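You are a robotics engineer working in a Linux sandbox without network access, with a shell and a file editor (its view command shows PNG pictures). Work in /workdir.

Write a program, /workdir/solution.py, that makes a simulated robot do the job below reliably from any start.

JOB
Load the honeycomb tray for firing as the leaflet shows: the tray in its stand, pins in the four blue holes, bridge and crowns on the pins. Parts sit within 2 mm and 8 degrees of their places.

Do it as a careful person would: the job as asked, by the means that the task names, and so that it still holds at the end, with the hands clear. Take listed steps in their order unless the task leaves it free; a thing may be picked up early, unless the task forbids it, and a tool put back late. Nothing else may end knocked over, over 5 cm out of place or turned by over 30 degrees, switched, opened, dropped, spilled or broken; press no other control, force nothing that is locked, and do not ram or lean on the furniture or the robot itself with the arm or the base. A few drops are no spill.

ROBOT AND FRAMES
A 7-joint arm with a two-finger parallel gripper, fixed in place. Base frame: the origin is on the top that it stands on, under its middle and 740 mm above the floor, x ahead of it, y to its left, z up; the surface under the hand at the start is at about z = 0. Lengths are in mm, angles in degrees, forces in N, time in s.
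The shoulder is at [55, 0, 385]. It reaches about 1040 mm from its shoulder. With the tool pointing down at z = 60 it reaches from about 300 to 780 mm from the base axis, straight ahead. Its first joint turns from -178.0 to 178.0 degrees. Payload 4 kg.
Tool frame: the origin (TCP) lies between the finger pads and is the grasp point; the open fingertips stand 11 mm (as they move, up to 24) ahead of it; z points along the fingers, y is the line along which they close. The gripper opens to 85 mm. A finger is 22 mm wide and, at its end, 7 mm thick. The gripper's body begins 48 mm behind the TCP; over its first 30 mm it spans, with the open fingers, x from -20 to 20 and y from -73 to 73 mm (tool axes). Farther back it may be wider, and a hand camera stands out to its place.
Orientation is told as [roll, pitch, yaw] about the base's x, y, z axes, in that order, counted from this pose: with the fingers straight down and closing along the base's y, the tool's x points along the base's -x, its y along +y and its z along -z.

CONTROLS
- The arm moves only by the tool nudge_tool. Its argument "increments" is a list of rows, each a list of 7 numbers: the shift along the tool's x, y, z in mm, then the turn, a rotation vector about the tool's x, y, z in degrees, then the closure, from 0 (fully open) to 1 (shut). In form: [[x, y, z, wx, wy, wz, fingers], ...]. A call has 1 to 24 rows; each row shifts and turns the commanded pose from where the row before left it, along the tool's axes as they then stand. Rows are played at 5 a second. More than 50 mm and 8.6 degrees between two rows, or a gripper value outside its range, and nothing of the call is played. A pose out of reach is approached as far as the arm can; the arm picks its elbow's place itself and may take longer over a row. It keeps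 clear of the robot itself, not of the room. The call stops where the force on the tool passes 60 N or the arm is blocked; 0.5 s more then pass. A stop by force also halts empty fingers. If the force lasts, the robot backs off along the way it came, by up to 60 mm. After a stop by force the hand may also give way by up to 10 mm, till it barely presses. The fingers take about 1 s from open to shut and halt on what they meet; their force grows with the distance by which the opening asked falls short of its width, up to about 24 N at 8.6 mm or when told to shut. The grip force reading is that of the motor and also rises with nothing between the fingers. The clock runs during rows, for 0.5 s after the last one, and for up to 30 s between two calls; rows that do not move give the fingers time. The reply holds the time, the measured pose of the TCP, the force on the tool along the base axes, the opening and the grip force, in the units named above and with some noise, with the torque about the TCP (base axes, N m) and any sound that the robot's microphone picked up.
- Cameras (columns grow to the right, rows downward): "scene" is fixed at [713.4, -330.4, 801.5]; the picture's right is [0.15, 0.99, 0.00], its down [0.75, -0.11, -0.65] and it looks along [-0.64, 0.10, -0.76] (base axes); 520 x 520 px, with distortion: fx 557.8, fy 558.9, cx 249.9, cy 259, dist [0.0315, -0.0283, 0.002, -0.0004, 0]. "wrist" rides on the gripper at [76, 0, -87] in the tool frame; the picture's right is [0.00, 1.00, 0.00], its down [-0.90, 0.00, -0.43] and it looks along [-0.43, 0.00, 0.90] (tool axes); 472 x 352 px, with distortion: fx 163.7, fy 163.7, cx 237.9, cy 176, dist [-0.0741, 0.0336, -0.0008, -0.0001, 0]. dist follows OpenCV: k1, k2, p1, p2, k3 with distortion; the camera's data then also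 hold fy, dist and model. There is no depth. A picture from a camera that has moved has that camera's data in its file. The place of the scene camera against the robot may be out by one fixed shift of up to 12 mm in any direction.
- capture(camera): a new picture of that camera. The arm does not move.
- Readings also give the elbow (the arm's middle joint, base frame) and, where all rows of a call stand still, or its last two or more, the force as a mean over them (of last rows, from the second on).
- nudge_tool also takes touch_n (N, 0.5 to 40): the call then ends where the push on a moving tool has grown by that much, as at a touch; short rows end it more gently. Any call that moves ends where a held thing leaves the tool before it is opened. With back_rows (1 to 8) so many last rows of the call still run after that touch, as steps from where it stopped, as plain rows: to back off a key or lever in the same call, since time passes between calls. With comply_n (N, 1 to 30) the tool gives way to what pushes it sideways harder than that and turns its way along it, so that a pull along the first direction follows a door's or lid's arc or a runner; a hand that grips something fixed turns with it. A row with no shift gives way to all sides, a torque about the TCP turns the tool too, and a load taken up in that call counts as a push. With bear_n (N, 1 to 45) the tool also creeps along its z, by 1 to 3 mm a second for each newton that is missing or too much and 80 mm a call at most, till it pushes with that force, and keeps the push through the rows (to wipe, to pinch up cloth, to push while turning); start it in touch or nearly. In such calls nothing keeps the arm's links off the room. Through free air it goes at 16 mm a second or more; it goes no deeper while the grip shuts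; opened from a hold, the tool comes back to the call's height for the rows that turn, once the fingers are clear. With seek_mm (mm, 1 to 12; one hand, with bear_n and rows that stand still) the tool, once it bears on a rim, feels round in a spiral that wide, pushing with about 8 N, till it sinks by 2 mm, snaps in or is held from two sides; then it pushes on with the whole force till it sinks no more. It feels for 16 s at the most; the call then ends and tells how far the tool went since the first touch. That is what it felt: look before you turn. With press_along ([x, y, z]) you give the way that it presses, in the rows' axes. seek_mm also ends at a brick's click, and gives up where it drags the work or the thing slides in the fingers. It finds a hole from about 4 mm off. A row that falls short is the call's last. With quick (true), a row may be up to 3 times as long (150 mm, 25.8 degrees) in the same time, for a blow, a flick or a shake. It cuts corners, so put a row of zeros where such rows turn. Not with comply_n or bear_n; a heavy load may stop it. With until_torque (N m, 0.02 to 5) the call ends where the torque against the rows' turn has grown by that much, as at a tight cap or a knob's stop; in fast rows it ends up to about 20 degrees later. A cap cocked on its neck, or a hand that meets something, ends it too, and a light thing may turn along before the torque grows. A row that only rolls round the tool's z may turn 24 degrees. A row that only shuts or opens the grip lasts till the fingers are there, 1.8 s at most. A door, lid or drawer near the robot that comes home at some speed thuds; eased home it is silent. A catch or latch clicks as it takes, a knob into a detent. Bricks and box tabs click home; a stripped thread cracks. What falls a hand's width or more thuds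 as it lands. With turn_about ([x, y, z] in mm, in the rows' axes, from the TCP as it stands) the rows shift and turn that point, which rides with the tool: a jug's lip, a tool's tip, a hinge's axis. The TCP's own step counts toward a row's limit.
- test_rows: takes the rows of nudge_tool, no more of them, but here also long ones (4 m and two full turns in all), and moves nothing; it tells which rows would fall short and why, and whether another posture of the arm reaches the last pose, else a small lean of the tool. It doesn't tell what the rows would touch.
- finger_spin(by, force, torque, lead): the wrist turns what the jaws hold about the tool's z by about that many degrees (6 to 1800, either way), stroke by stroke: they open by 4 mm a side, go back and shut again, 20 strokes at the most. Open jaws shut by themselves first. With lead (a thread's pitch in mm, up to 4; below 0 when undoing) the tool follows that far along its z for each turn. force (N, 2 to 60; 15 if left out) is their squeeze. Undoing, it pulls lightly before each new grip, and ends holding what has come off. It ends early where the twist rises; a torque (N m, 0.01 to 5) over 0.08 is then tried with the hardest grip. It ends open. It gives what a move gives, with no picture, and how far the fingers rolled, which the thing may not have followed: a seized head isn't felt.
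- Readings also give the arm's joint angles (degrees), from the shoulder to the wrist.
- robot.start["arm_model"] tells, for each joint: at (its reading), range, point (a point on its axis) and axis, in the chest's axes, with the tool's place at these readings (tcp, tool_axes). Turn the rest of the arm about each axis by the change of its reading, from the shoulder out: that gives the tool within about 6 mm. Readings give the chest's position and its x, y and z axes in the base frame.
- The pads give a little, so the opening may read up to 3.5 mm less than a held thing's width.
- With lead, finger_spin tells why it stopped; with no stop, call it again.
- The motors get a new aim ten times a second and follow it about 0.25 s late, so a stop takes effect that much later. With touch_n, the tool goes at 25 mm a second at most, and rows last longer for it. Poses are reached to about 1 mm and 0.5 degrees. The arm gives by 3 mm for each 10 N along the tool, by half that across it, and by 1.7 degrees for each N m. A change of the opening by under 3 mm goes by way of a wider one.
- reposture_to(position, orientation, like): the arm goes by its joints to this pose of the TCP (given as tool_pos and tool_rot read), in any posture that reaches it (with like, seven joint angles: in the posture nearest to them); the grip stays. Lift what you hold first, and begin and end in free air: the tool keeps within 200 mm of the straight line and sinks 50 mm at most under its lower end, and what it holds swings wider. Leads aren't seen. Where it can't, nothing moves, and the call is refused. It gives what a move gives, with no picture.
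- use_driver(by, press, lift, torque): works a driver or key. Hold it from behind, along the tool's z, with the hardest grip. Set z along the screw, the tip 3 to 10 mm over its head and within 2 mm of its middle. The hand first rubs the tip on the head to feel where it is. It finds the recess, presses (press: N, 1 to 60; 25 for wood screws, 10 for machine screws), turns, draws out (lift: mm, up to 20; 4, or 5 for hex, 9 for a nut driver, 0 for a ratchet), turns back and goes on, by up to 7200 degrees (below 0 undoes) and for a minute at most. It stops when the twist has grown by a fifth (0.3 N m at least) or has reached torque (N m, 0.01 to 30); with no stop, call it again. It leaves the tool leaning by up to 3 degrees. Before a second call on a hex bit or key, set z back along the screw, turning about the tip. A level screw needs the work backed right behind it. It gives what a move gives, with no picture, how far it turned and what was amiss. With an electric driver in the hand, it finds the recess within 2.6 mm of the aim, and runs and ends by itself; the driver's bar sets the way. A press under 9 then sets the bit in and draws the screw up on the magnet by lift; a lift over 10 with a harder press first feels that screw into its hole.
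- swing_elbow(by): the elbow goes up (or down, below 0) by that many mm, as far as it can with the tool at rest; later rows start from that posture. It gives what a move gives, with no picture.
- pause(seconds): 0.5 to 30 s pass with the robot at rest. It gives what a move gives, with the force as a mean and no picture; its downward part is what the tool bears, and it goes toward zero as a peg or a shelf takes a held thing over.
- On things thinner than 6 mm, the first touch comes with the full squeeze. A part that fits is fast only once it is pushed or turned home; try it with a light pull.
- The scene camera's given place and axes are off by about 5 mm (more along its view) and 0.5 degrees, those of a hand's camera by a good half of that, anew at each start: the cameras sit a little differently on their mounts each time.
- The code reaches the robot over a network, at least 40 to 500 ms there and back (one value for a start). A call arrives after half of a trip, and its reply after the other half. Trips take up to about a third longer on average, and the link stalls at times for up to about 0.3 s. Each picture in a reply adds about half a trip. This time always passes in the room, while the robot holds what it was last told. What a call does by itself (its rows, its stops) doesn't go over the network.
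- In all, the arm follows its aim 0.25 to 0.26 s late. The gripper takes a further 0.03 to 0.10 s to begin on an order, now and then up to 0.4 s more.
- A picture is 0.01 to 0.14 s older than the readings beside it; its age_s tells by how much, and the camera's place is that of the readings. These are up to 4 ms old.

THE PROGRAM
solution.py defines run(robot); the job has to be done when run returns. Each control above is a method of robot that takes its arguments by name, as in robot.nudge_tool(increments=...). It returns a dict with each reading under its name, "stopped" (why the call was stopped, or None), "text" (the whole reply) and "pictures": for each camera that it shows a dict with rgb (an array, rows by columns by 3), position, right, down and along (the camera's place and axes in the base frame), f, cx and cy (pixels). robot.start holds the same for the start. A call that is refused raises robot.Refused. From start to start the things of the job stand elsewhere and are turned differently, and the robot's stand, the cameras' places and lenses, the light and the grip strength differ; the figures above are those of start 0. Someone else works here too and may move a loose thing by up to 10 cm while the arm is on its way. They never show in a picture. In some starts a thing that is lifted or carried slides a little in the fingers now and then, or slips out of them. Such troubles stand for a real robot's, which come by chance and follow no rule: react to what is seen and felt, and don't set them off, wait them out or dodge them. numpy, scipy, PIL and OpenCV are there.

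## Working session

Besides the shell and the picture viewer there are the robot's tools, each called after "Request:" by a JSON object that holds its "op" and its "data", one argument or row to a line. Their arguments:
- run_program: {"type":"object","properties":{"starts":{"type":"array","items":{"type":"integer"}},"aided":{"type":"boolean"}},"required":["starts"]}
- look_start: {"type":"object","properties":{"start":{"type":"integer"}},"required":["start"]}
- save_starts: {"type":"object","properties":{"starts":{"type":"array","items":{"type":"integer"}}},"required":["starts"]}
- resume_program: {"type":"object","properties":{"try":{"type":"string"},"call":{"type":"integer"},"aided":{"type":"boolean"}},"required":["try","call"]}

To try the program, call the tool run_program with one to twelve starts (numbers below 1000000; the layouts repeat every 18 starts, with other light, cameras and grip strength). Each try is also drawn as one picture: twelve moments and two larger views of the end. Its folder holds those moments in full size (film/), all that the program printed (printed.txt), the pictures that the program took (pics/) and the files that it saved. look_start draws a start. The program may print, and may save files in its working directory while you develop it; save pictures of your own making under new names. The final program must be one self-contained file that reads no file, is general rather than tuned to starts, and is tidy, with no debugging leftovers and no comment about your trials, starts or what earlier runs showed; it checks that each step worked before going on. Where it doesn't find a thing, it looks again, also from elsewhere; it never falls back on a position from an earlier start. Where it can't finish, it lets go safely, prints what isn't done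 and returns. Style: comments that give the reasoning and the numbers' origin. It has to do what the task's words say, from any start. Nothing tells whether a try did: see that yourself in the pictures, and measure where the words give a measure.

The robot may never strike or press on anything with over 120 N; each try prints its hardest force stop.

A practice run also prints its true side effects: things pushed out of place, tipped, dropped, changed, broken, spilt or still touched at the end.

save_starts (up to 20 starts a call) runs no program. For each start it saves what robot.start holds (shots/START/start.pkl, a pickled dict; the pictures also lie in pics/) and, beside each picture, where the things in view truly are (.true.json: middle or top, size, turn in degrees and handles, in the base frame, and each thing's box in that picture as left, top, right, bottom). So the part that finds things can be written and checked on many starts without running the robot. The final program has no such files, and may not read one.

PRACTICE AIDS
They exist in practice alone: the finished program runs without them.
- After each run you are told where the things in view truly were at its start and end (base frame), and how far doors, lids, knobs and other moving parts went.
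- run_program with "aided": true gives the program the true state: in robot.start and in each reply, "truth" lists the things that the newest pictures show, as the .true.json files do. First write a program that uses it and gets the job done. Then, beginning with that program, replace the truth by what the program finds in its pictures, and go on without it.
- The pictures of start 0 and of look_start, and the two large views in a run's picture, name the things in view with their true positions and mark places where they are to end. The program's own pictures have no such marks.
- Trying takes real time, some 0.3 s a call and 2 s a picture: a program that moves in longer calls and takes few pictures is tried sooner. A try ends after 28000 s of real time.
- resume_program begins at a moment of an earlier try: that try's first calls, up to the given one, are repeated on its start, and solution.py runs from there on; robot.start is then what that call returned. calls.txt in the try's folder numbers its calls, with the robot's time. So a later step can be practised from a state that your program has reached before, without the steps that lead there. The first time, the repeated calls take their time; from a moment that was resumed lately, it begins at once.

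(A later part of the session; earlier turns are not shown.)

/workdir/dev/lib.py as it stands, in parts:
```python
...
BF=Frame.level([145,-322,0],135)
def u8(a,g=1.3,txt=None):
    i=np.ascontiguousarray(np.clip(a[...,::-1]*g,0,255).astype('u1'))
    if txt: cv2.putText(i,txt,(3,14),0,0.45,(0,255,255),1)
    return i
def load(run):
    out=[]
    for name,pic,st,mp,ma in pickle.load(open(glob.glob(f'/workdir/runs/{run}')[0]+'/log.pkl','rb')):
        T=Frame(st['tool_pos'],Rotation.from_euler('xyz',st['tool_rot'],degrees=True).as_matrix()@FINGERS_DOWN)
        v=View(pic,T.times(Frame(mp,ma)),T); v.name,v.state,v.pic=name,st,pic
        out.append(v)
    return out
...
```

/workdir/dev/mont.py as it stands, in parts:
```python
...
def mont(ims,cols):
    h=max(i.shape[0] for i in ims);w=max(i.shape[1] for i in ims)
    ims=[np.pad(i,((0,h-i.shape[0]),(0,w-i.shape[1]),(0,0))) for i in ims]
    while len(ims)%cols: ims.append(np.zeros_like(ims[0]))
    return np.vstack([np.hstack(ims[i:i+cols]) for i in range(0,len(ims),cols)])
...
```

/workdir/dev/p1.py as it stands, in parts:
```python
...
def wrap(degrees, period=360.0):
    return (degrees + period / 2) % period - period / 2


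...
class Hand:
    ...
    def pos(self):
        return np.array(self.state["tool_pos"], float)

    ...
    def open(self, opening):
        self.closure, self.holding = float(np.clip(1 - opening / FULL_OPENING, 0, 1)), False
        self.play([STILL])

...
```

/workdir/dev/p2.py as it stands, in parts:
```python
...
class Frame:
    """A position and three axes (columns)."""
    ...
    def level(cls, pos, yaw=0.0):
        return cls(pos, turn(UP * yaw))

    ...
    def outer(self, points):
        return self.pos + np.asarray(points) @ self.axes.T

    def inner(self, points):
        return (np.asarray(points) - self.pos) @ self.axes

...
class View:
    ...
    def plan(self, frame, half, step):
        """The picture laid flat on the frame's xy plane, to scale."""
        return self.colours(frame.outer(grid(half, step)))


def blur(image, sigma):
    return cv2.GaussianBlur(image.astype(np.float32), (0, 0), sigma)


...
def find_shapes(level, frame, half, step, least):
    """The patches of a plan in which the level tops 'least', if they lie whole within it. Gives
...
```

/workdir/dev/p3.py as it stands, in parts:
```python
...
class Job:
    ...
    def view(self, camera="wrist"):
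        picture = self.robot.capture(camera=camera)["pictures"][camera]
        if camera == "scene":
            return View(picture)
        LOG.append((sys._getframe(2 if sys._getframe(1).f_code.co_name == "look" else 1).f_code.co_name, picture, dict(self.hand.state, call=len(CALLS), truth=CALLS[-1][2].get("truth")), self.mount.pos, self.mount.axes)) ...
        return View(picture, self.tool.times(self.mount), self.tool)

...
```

Request:
{"op": "run_program", "data": {
  "starts": [47,48],
  "aided": true
}}

```text
start 47: the program ran to its end; ended at 393 s after 262 calls; force stops 0; side effects: none; picture: runs/020_start47/film.png
truly, at the start (base frame, mm): honeycomb tray middle [182.0, -480.0, 11.0], turned 63.0 degrees; firing pin middle [226.0, -453.0, 20.0], turned -45.0 degrees; firing pin middle [204.0, -430.0, 20.0], turned -45.0 degrees; firing pin middle [181.0, -407.0, 20.0], turned -45.0 degrees; firing pin middle [249.0, -475.0, 20.0], turned -45.0 degrees; unglazed crown middle [57.0, -283.0, 19.0], turned 135.0 degrees; unglazed crown middle [28.0, -254.0, 19.0], turned 135.0 degrees; porcelain bridge middle [85.0, -226.0, 19.0], turned 135.0 degrees; folded teal shirt middle [470.0, -652.0, 29.0], turned 136.0 degrees; folded teal shirt middle [467.0, -659.0, 9.0], turned 134.0 degrees; steel tray stand middle [145.0, -322.0, 16.0], turned 135.0 degrees; firing board middle [145.0, -322.0, 10.0], turned 135.0 degrees
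truly, at the end (base frame, mm): honeycomb tray middle [145.0, -322.0, 29.0], turned 136.0 degrees; firing pin middle [226.0, -453.0, 20.0], turned -43.0 degrees; firing pin middle [287.0, -410.0, 8.0], turned 99.0 degrees; firing pin middle [181.0, -407.0, 20.0], turned -45.0 degrees; firing pin middle [249.0, -475.0, 20.0], turned -45.0 degrees; unglazed crown middle [57.0, -283.0, 19.0], turned 135.0 degrees; unglazed crown middle [28.0, -254.0, 19.0], turned 135.0 degrees; porcelain bridge middle [85.0, -226.0, 19.0], turned 135.0 degrees; steel tray stand middle [145.0, -322.0, 16.0], turned 135.0 degrees; firing board middle [145.0, -322.0, 10.0], turned 135.0 degrees; folded teal shirt middle [470.0, -652.0, 29.0], turned 136.0 degrees; leaflet middle [-90.0, -453.0, 133.0], turned 128.0 degrees; folded teal shirt middle [467.0, -659.0, 9.0], turned 134.0 degrees
retry: dropped
retry: the pin is not on the spot where it was laid
retry: the fingers closed to 0.0 mm instead of 4.8 mm
retry: the fingers closed to 0.0 mm instead of 4.8 mm
retry: the fingers closed to 0.0 mm instead of 4.8 mm
retry: the fingers closed to 0.0 mm instead of 4.8 mm
retry: the fingers closed to 0.0 mm instead of 25.0 mm
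retry: the fingers closed to 0.0 mm instead of 4.8 mm
retry: the fingers closed to 0.0 mm instead of 4.8 mm
Stopped: the fingers closed to 0.0 mm instead of 4.8 mm. Not in place: pin, pin, pin, pin, bridge, crown, crown.

start 48: the program ran to its end; ended at 360 s after 246 calls; force stops 0; side effects: none; picture: runs/020_start48/film.png
truly, at the start (base frame, mm): honeycomb tray middle [315.0, -470.0, 10.0], turned 30.0 degrees; firing pin middle [226.0, -452.0, 20.0], turned -45.0 degrees; unglazed crown middle [57.0, -283.0, 19.0], turned 135.0 degrees; unglazed crown middle [29.0, -254.0, 19.0], turned 135.0 degrees; porcelain bridge middle [85.0, -226.0, 19.0], turned 135.0 degrees
truly, at the end (base frame, mm): honeycomb tray middle [145.0, -322.0, 29.0], turned 135.0 degrees; firing pin middle [200.0, -415.0, 8.0], turned -117.0 degrees; unglazed crown middle [57.0, -283.0, 19.0], turned 135.0 degrees; unglazed crown middle [29.0, -254.0, 19.0], turned 135.0 degrees; porcelain bridge middle [85.0, -226.0, 19.0], turned 135.0 degrees; steel tray stand middle [145.0, -322.0, 16.0], turned 135.0 degrees; firing board middle [145.0, -322.0, 10.0], turned 135.0 degrees; folded teal shirt middle [470.0, -652.0, 29.0], turned 136.0 degrees; folded teal shirt middle [467.0, -659.0, 9.0], turned 134.0 degrees; leaflet middle [-115.0, -450.0, 133.0], turned 144.0 degrees
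retry: dropped
retry: the fingers closed to 0.2 mm instead of 4.8 mm
retry: the fingers closed to 0.0 mm instead of 4.8 mm
retry: the fingers closed to 0.0 mm instead of 4.8 mm
retry: the fingers closed to 0.1 mm instead of 4.8 mm
retry: the fingers closed to 0.1 mm instead of 4.8 mm
retry: the fingers closed to 0.0 mm instead of 4.8 mm
retry: the fingers closed to 0.0 mm instead of 4.8 mm
retry: the fingers closed to 12.0 mm instead of 4.8 mm
Stopped: the fingers closed to 12.0 mm instead of 4.8 mm. Not in place: pin, pin, pin, pin, bridge, crown, crown.
```

```bash
cd /workdir; for s in 47 48; do sed -n '/FORCED/,$p' runs/020_start$s/say.txt | head -48; echo -----; done; python3 - <<'EOF'
exec(open('/workdir/dev/lib.py').read())
ims=[]
for r in ['020_start47','020_start48']:
    V=load(r); print([(i,v.name) for i,v in enumerate(V)][19:45])
EOF
```

```text
FORCED DROP pin 4 5
      is [-149.91 35.36 20.00] -45.00 0
      is [-34.65 41.72 8.00] 99.00 90
      is [-85.56 34.65 20.00] -45.00 0
      is [-181.73 34.65 20.00] -45.00 0
RETRY dropped [128.60 -327.20 94.10] [7.92 15.27 94.10]
inspect [0.00 0.00 0.00 0.00] [0.23 -0.04 0.00] 0.05 0.13
   new 0 29.47 [-34.42 42.72 10.00] -171.56
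   new 105 3.27 [142.12 131.17 4.00] 83.76
   new 105 6.37 [149.28 171.63 4.00] -148.21
   new -210 26.17 [-165.87 17.52 10.00] 119.54
   new -210 6.76 [-180.93 33.14 10.00] 149.07
   new -210 3.98 [-139.51 193.03 4.00] 129.36
spot [-162.82 -37.72 6.00] -90.00 -28.92
bring [-34.42 42.72 6.00] 270 -8 0 0.70 swing 0.00
   floor at [138.94 -376.71 5.81] [0.30 0.40 0.00]
gripped 24.80 32.60 [-7.85 -0.06 24.54] 2.27 [-0.20 -0.20 0.10]
   laid [0.01 0.41 0.11] [-0.30 0.00 0.30]
RETRY the pin is not on the spot where it was laid [287.70 -335.40 55.40] [-110.38 -91.43 55.40]
inspect [0.00 0.00 0.00 0.00] [0.19 -0.08 0.00] 0.00 0.10
   new 0 7.26 [3.01 -18.46 39.43] -141.77
   new -105 29.03 [-161.35 -38.46 10.00] -171.79
   new -105 34.11 [-51.59 7.50 10.00] 167.40
   new 105 2.55 [121.48 144.10 4.00] 80.17
   new 105 6.04 [151.47 197.10 4.00] 72.14
   new 105 2.38 [163.93 213.38 4.00] -153.38
   new 105 9.41 [174.93 231.53 4.00] -156.81
   new -210 18.01 [-160.66 -37.56 10.00] -171.25
spot [-162.82 -37.72 6.00] -90.00 -28.92
bring [-51.59 7.50 6.00] 0 -8 0 -5.32 swing 0.00
   floor at [176.15 -364.81 22.20] [-0.70 -0.80 1.10]
RETRY the fingers closed to 0.0 mm instead of 4.8 mm [183.70 -366.30 47.10] [-58.69 3.96 47.10]
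inspect [0.00 0.00 0.00 0.00] [0.06 0.12 0.00] -0.07 0.11
   new -105 28.89 [-161.51 -37.94 10.00] -171.70
   new 105 9.43 [156.25 164.04 4.00] -151.65
   new 105 27.58 [152.13 200.99 4.00] 70.96
   new -210 17.29 [-160.79 -38.15 10.00] -171.48
   new -210 46.40 [-167.39 21.57 10.00] 99.11
spot [-162.82 -37.72 6.00] -90.00 -28.92
bring [-167.39 21.57 6.00] 0 0 0 0.46 swing 0.00
   floor at [247.96 -455.18 9.24] [-0.60 -0.60 0.70]
RETRY the fingers closed to 0.0 mm instead of 4.8 mm [248.30 -455.30 34.40] [-167.30 21.21 34.40]
inspect [0.00 0.00 0.00 0.00] [-0.03 -0.10 0.00] -0.07 0.13
   new 0 7.19 [-13.06 -18.02 39.43] -137.13
   new 0 2.11 [-1.36 -21.95 39.43] 137.71
   new 0 10.07 [18.72 -17.52 39.43] 150.41
   new 0 1.87 [9.21 -19.87 39.43] 141.46
   new 0 1.94 [8.65 -2.23 39.43] 142.76
-----
FORCED DROP pin 1 5
      is [-149.20 34.65 20.00] -45.00 0
      is [-104.65 26.87 8.00] -117.00 90
      is [-85.56 34.65 20.00] -45.00 0
      is [-181.73 34.65 20.00] -45.00 0
RETRY dropped [158.40 -366.80 94.70] [-41.15 22.20 94.70]
inspect [0.00 0.00 0.00 0.00] [-0.18 -0.30 0.00] -0.10 0.10
   new -105 43.99 [-57.00 23.57 10.00] 131.95
   new -105 44.62 [-104.87 26.27 10.00] 155.13
   new -105 5.41 [-82.60 40.09 10.00] 153.74
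   new 105 7.84 [139.53 211.43 4.00] 78.39
   new -210 4.63 [-194.65 -226.26 4.00] 127.67
   new -210 35.38 [-166.12 25.20 10.00] 128.82
spot [-135.41 -36.85 6.00] -90.00 -27.84
bring [-104.87 26.27 6.00] 0 8 0 -2.82 swing 0.00
   floor at [201.07 -414.53 15.34] [0.30 -0.20 1.40]
RETRY the fingers closed to 0.2 mm instead of 4.8 mm [194.00 -411.20 40.30] [-97.72 28.43 40.30]
inspect [0.00 0.00 0.00 0.00] [-0.11 -0.07 0.00] 0.00 0.10
   new 0 2.17 [14.85 -12.58 38.58] -142.85
   new -105 36.52 [-105.30 25.89 10.00] 153.86
   new 105 10.53 [144.87 209.20 4.00] 82.60
   new -210 52.42 [-167.87 25.59 10.00] 126.37
   new -210 1.81 [-177.98 40.72 10.00] 134.85
spot [-135.41 -36.85 6.00] -90.00 -27.84
bring [-167.87 25.59 6.00] 0 0 0 -3.40 swing 0.00
   floor at [246.20 -458.80 15.04] [0.30 0.50 1.20]
RETRY the fingers closed to 0.0 mm instead of 4.8 mm [246.00 -459.00 40.20] [-168.29 25.46 40.20]
inspect [0.00 0.00 0.00 0.00] [-0.01 -0.29 0.00] 0.02 0.11
   new 0 3.22 [14.77 8.50 38.58] 173.79
   new -105 54.73 [-56.66 23.44 10.00] 93.13
   new -105 37.34 [-105.44 25.85 10.00] 153.81
   new 105 7.11 [40.74 -4.45 10.00] -138.70
   new 105 12.39 [146.31 202.64 4.00] 81.49
   new -210 85.00 [-168.29 27.68 10.00] 118.58
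spot [-135.41 -36.85 6.00] -90.00 -27.84
bring [-168.29 27.68 6.00] 0 0 0 -2.28 swing 0.00
   floor at [243.82 -460.31 14.94] [0.00 0.70 0.40]
RETRY the fingers closed to 0.0 mm instead of 4.8 mm [244.00 -460.50 40.20] [-167.94 27.93 40.20]
inspect [0.00 0.00 0.00 0.00] [-0.14 -0.15 0.00] 0.06 0.09
pin [-110.38 26.35 32.00] [0.54 10.93 -0.00] 0.00
   new 0 3.73 [15.03 9.37 38.58] 152.41
   new 0 5.76 [9.66 16.50 38.58] 81.16
   new -105 4.31 [-75.12 -226.84 4.00] 136.06
   new -105 6.08 [-111.52 -225.76 4.00] 131.37
   new -105 41.73 [-105.25 25.80 10.00] 154.47
   new -105 4.65 [-81.44 40.30 10.00] 107.07
   new 105 10.46 [45.51 -6.47 26.00] -142.97
   new 105 12.77 [147.90 204.47 4.00] 82.79
-----
[(19, 'study_tray'), (20, 'study_tray'), (21, 'study_tray'), (22, 'look_at_strip'), (23, 'look_at_strip'), (24, 'look_at_strip'), (25, 'look_at_strip'), (26, 'look_at_strip'), (27, 'fetch'), (28, 'look_at_strip'), (29, 'fetch'), (30, 'look_at_strip'), (31, 'look_at_strip'), (32, 'look_at_strip'), (33, 'look_at_strip'), (34, 'recover'), (35, 'look_at_strip'), (36, 'fetch'), (37, 'look_at_strip'), (38, 'look_at_strip'), (39, 'look_at_strip'), (40, 'look_at_strip'), (41, 'look_at_strip'), (42, 'fetch'), (43, 'look_at_strip'), (44, 'look_at_strip')]
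[(19, 'look_at_strip'), (20, 'look_at_strip'), (21, 'look_at_strip'), (22, 'look_at_strip'), (23, 'fetch'), (24, 'look_at_strip'), (25, 'fetch'), (26, 'look_at_strip'), (27, 'look_at_strip'), (28, 'look_at_strip'), (29, 'look_at_strip'), (30, 'look_at_strip'), (31, 'fetch'), (32, 'look_at_strip'), (33, 'look_at_strip'), (34, 'look_at_strip'), (35, 'look_at_strip'), (36, 'look_at_strip'), (37, 'fetch'), (38, 'look_at_strip'), (39, 'look_at_strip'), (40, 'look_at_strip'), (41, 'look_at_strip'), (42, 'look_at_strip'), (43, 'fetch'), (44, 'look_at_strip')]
```

```bash
cd /workdir; python3 - <<'EOF'
exec(open('/workdir/dev/lib.py').read())
V=load('020_start47')
def pl(v,x): return u8(v.plan(Frame.level(BF.outer([x,0,10]),135),(76.,100.),0.5),1.4)
r1=np.hstack([pl(V[24],-105),pl(V[38],-105),pl(V[26],-210),pl(V[33],-210)])
W=load('020_start48')
r2=np.hstack([pl(W[20],-105),pl(W[27],-105),pl(W[22],-210),pl(W[29],-210)])
cv2.imwrite('pics/strip.png',np.vstack([r1,r2]))
for i in (24,31,38,26,33): print(V[i].state['joint angles'],V[i].state['tool_pos'],V[i].state['tool_rot'],V[i].state['gripper_width'])
for i in (20,27,22,29): print(W[i].state['joint angles'],W[i].state['tool_pos'],W[i].state['tool_rot'],W[i].state['gripper_width'])
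cv2.imwrite('pics/rec.png',np.hstack([cv2.resize(u8(V[34].rgb),None,fx=1.5,fy=1.5),cv2.resize(u8(V[38].rgb),None,fx=1.5,fy=1.5)]))
EOF
```

```text
[-109.7, 34.5, -7.9, 138.9, 32.4, 8.0, 86.1] [-2.8, -266.2, 111.8] [0.2, 0.1, -165.0] 68.7
[-71.4, 37.8, 1.8, 123.6, -3.3, 18.8, 31.2] [167.3, -340.2, 109.2] [-0.1, -0.3, 135.3] 16.0
[-72.9, 37.9, -0.5, 123.5, 1.7, 18.9, 26.0] [167.3, -340.3, 109.4] [0.0, -0.4, 135.1] 40.8
[-88.1, 34.8, -2.0, 137.5, 6.8, 7.5, 49.5] [79.2, -282.2, 109.4] [0.1, 0.3, 149.8] 68.7
[-65.5, 43.8, 1.7, 105.1, -2.5, 31.2, 24.0] [242.1, -415.2, 109.3] [-0.2, -0.1, 135.1] 16.0
[-109.4, 34.7, -8.2, 138.6, 31.8, 8.4, 86.0] [0.1, -267.1, 111.2] [0.0, 0.3, -165.1] 68.9
[-71.8, 38.0, 1.8, 123.4, -3.3, 19.0, 31.7] [164.5, -341.3, 108.6] [-0.2, -0.4, 135.2] 16.1
[-88.1, 34.7, -2.1, 137.2, 6.7, 7.9, 49.8] [80.2, -284.7, 110.6] [0.1, 0.4, 150.2] 68.9
[-65.4, 43.9, 2.0, 104.9, -2.5, 31.4, 24.2] [240.2, -416.7, 109.4] [0.0, -0.2, 135.2] 16.1
```

View /workdir/pics/strip.png

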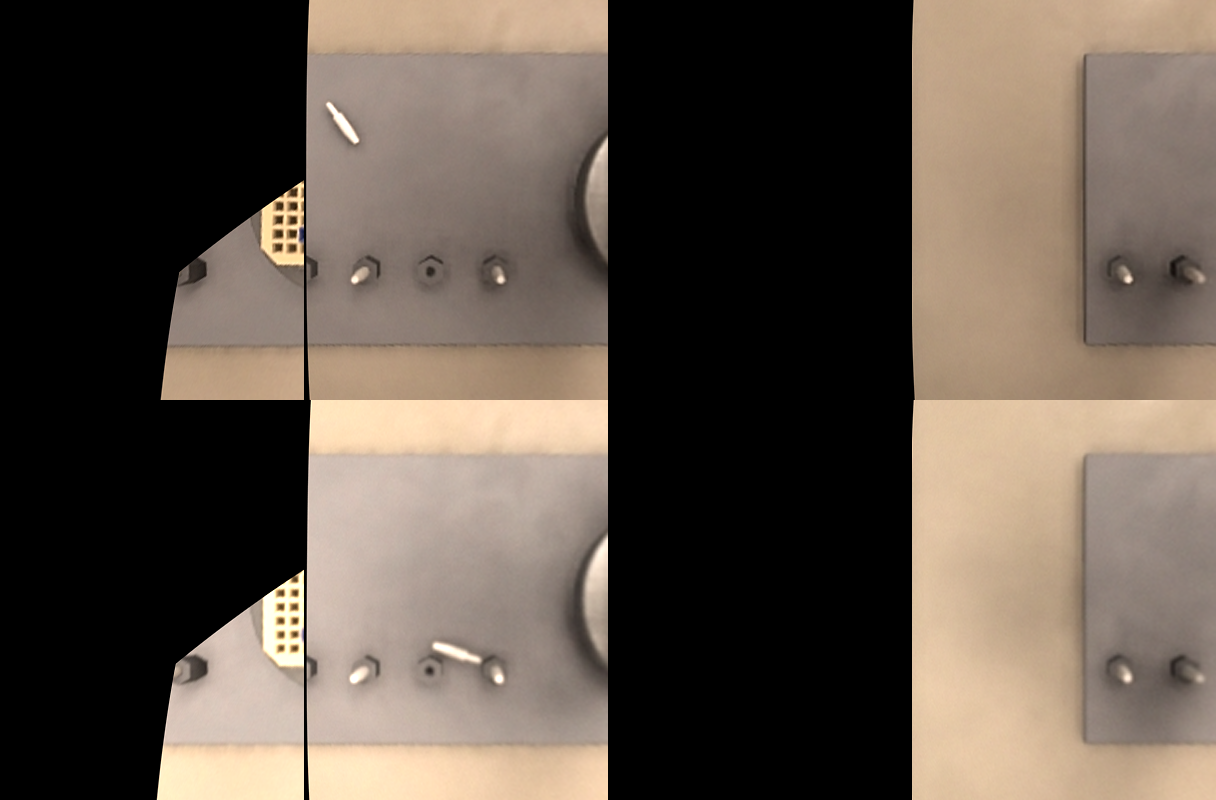

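View /workdir/pics/rec.png

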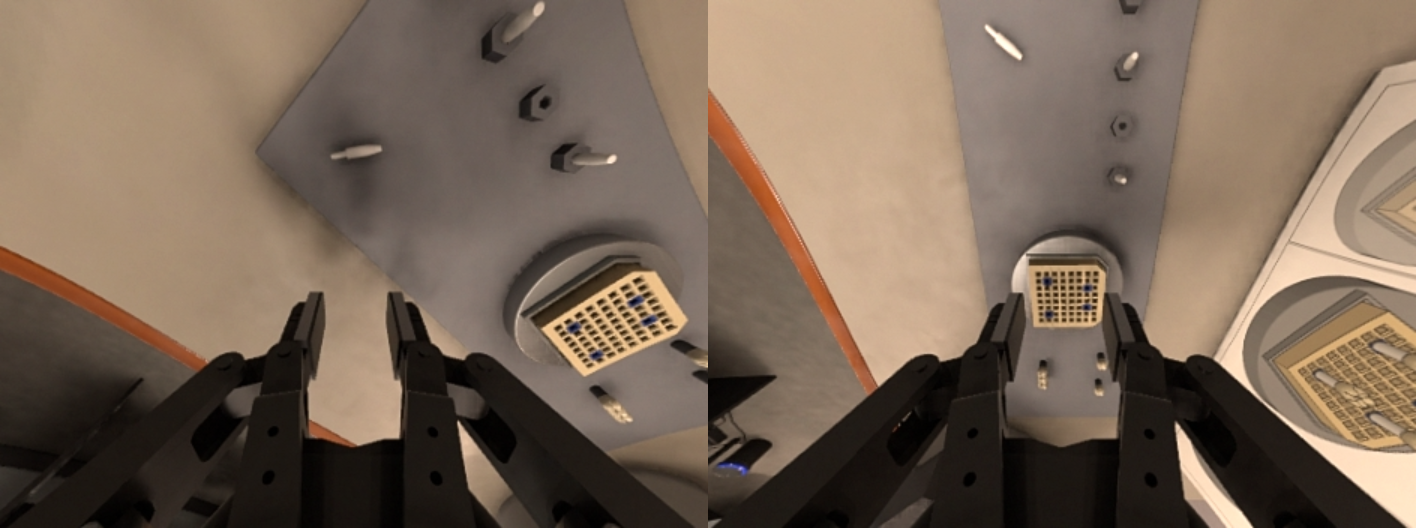

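```bash
cd /workdir; cat > dev/t_new.py <<'EOF'
exec(open('/workdir/dev/lib.py').read())
V=load('020_start47'); v=V[34]
fr=Frame.level(BF.outer([-162.8,-37.7,8.4]),-90); step=.25
rgb=v.plan(fr,36.,step); rgb/=np.median(rgb.reshape(-1,3),0)
lev=blur(rgb[...,2]-1,2)
print([(BF.inner(p.pos),l,w,a) for p,l,w,a in find_shapes(lev,fr,36.,step,.3)])
cv2.imwrite('pics/spot.png',np.hstack([u8(v.plan(fr,36.,step)),u8(np.dstack([lev*100+50]*3))]))
EOF
python3 dev/t_new.py; sed -n 1,60p dev/t_fallen.py
```

```text
[(array([-159.82,  -35.36,    8.4 ]), np.float64(16.705328346814344), np.float64(3.4489886991532055), np.float32(26.054607))]
exec(open('/workdir/dev/lib.py').read())
def cases(pattern):
    for run in sorted(glob.glob('/workdir/runs/'+pattern)):
        r=run.split('/')[-1]
        C=pickle.load(open(run+'/calls.pkl','rb'))
        for v in load(r):
            if v.name!='close': continue
            T=[t for t in v.state['truth'] if any(k in t['name'] for k in ('pin','crown','bridge'))]
            if not T: continue
            t=min(T,key=lambda t:np.linalg.norm(np.subtract(t['centre'],v.camera.pos)[:2]))
            yield r,v,t
if __name__=='__main__':
    ims=[]
    for r,v,t in cases('016_*'):
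        if t['tilt']<3 and t['centre'][2] in(19,20): continue
        f=Frame.level(t['centre'],135)
        ims.append(u8(v.plan(f,20,0.2),1.4,f"{r[-2:]} {t['name'][-6:]} y{t['yaw']-135:.0f} t{t['tilt']}"))
    cv2.imwrite('/workdir/pics/m.png',mont(ims,6))
```

View /workdir/pics/spot.png

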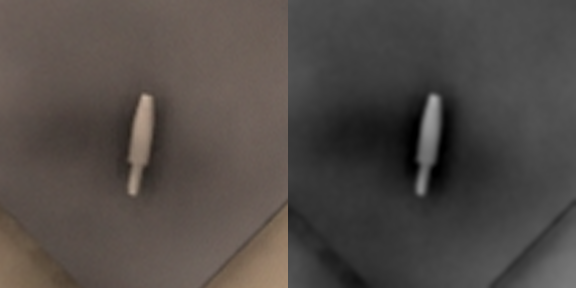

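```bash
cd /workdir; cat > dev/t_new.py <<'EOF'
exec(open('/workdir/dev/lib.py').read())
def disc(radius, step):
    return cv2.getStructuringElement(cv2.MORPH_ELLIPSE, (2 * round(radius / step) + 1,) * 2)
def pin_outline(view, frame, half, step):
    ridge = cv2.morphologyEx(blur(np.log(view.plan(frame, half, step)[..., 2] + 8), 0.3 / step), cv2.MORPH_TOPHAT, disc(4, step))
    return ridge / np.maximum(cv2.dilate(ridge, disc(2.5, step)), 0.3)
ims=[]
for run in sorted(glob.glob('/workdir/runs/01[678]_*')+glob.glob('/workdir/runs/02*')):
    r=run.split('/')[-1]
    for v in load(r):
        for t in v.state['truth'] or []:
            if 'pin' not in t['name'] or t['tilt']<70 or t['centre'][2]>9: continue
            c=np.array(t['centre'])
            if np.linalg.norm((c-v.camera.pos)[:2])>25 or v.camera.pos[2]>200: continue
            fr=Frame.level(c+[3,2,0],20); step=.25
            lev=pin_outline(v,fr,30.,step)
            S=[(p,l,w,a) for p,l,w,a in find_shapes(lev,fr,30.,step,.5) if l>15]
            out=[]
            for p,l,w,a in S:
                ends=[pin_outline(v,p,(16.,8.),step)[:,k-6:k+6].clip(0.3,0.7).mean() for k in (94,34)]
                way=p.yaw+180*np.argmin(ends)
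                q=Frame.level(p.pos,way)
                out.append((q.inner(c)[:2].round(1),round(l,1),round(w,1),round(wrap(way-t['yaw'])),np.round(ends,3)))
            print(r,v.name,BF.inner(c),round(v.camera.pos[2]),out)
            ims.append(u8(np.dstack([lev*200]*3),1,f"{r[-2:]} {t['yaw']}"))
cv2.imwrite('pics/spot.png',mont(ims[:24],6))
EOF
python3 dev/t_new.py
```

```text
016_start35 next_pin [-65.05  26.87   8.  ] 182 [(array([0.3, 0.1]), np.float64(23.6), np.float64(4.5), 91, array([0.37, 0.41], dtype=float32))]
016_start35 survey [-72.83   0.71   8.  ] 182 [(array([1.5, 0.1]), np.float64(23.5), np.float64(4.4), -90, array([0.37, 0.42], dtype=float32))]
016_start35 close [  67.18 -106.77    3.  ] 157 [(array([ 0.7, -0.3]), np.float64(23.3), np.float64(4.0), -90, array([0.38, 0.36], dtype=float32))]
016_start35 close [-72.83   0.71   8.  ] 157 [(array([1.3, 0. ]), np.float64(23.5), np.float64(4.4), -91, array([0.37, 0.4 ], dtype=float32))]
016_start35 close [-65.05  26.87   8.  ] 156 [(array([0.4, 0.1]), np.float64(24.1), np.float64(4.5), 90, array([0.39, 0.42], dtype=float32)), (array([  2.5, -27.6]), np.float64(23.6), np.float64(4.0), -74, array([0.36, 0.39], dtype=float32))]
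016_start39 close [-101.82    5.66    8.  ] 156 [(array([ 1.1, -0.2]), np.float64(23.8), np.float64(4.3), 90, array([0.38, 0.4 ], dtype=float32))]
016_start39 close [-41.01  31.11   8.  ] 159 [(array([1.3, 0.6]), np.float64(23.9), np.float64(4.1), 90, array([0.38, 0.42], dtype=float32)), (array([18.4, -6.5]), np.float64(30.6), np.float64(6.5), 70, array([0.41, 0.43], dtype=float32)), (array([ 5.5, 23.6]), np.float64(19.3), np.float64(7.0), -74, array([0.51, 0.46], dtype=float32))]
017_start32 close [-134.35  -24.04    8.  ] 146 [(array([ 1.1, -0.8]), np.float64(23.4), np.float64(4.4), 90, array([0.4 , 0.42], dtype=float32))]
017_start32 close [-88.39  -4.95   8.  ] 146 [(array([0.6, 0.7]), np.float64(23.8), np.float64(4.3), 90, array([0.37, 0.4 ], dtype=float32))]
017_start32 close [ 65.76 -38.89   8.  ] 146 [(array([ 1.3, -0.3]), np.float64(23.5), np.float64(4.2), -90, array([0.37, 0.41], dtype=float32))]
018_start42 close [-120.92  -28.99    8.  ] 153 [(array([ 0.7, -0.2]), np.float64(24.1), np.float64(4.2), 91, array([0.41, 0.37], dtype=float32))]
018_start43 close [-153.44  -31.82    8.  ] 153 [(array([1.1, 0.8]), np.float64(23.6), np.float64(4.2), 90, array([0.39, 0.37], dtype=float32))]
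020_start47 recover [-162.63  -38.18    8.  ] 140 [(array([ 0.7, -0.5]), np.float64(23.2), np.float64(4.7), -91, array([0.41, 0.43], dtype=float32))]
020_start48 fetch [-104.65   26.87    8.  ] 185 [(array([-0. ,  0.9]), np.float64(24.0), np.float64(4.4), -90, array([0.43, 0.42], dtype=float32))]
020_start48 fetch [-104.65   26.87    8.  ] 182 [(array([0.1, 0.7]), np.float64(24.5), np.float64(4.4), -89, array([0.44, 0.41], dtype=float32))]
020_start48 fetch [-104.65   26.87    8.  ] 185 [(array([0.3, 0.8]), np.float64(24.2), np.float64(4.4), -89, array([0.44, 0.41], dtype=float32))]
020_start48 fetch [-104.65   26.87    8.  ] 183 [(array([0. , 0.7]), np.float64(23.4), np.float64(4.5), -90, array([0.43, 0.42], dtype=float32))]
020_start48 fetch [-104.65   26.87    8.  ] 185 [(array([-0.2,  0.7]), np.float64(23.6), np.float64(4.4), -89, array([0.43, 0.41], dtype=float32))]
020_start48 fetch [-104.65   26.87    8.  ] 183 [(array([0.3, 0.8]), np.float64(24.0), np.float64(4.4), -89, array([0.43, 0.4 ], dtype=float32))]
020_start48 fetch [-104.65   26.87    8.  ] 185 [(array([-0.1,  0.6]), np.float64(23.6), np.float64(4.4), -89, array([0.42, 0.42], dtype=float32))]
020_start48 fetch [-104.65   26.87    8.  ] 185 [(array([0.1, 0.7]), np.float64(24.2), np.float64(4.5), -90, array([0.44, 0.41], dtype=float32))]
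```

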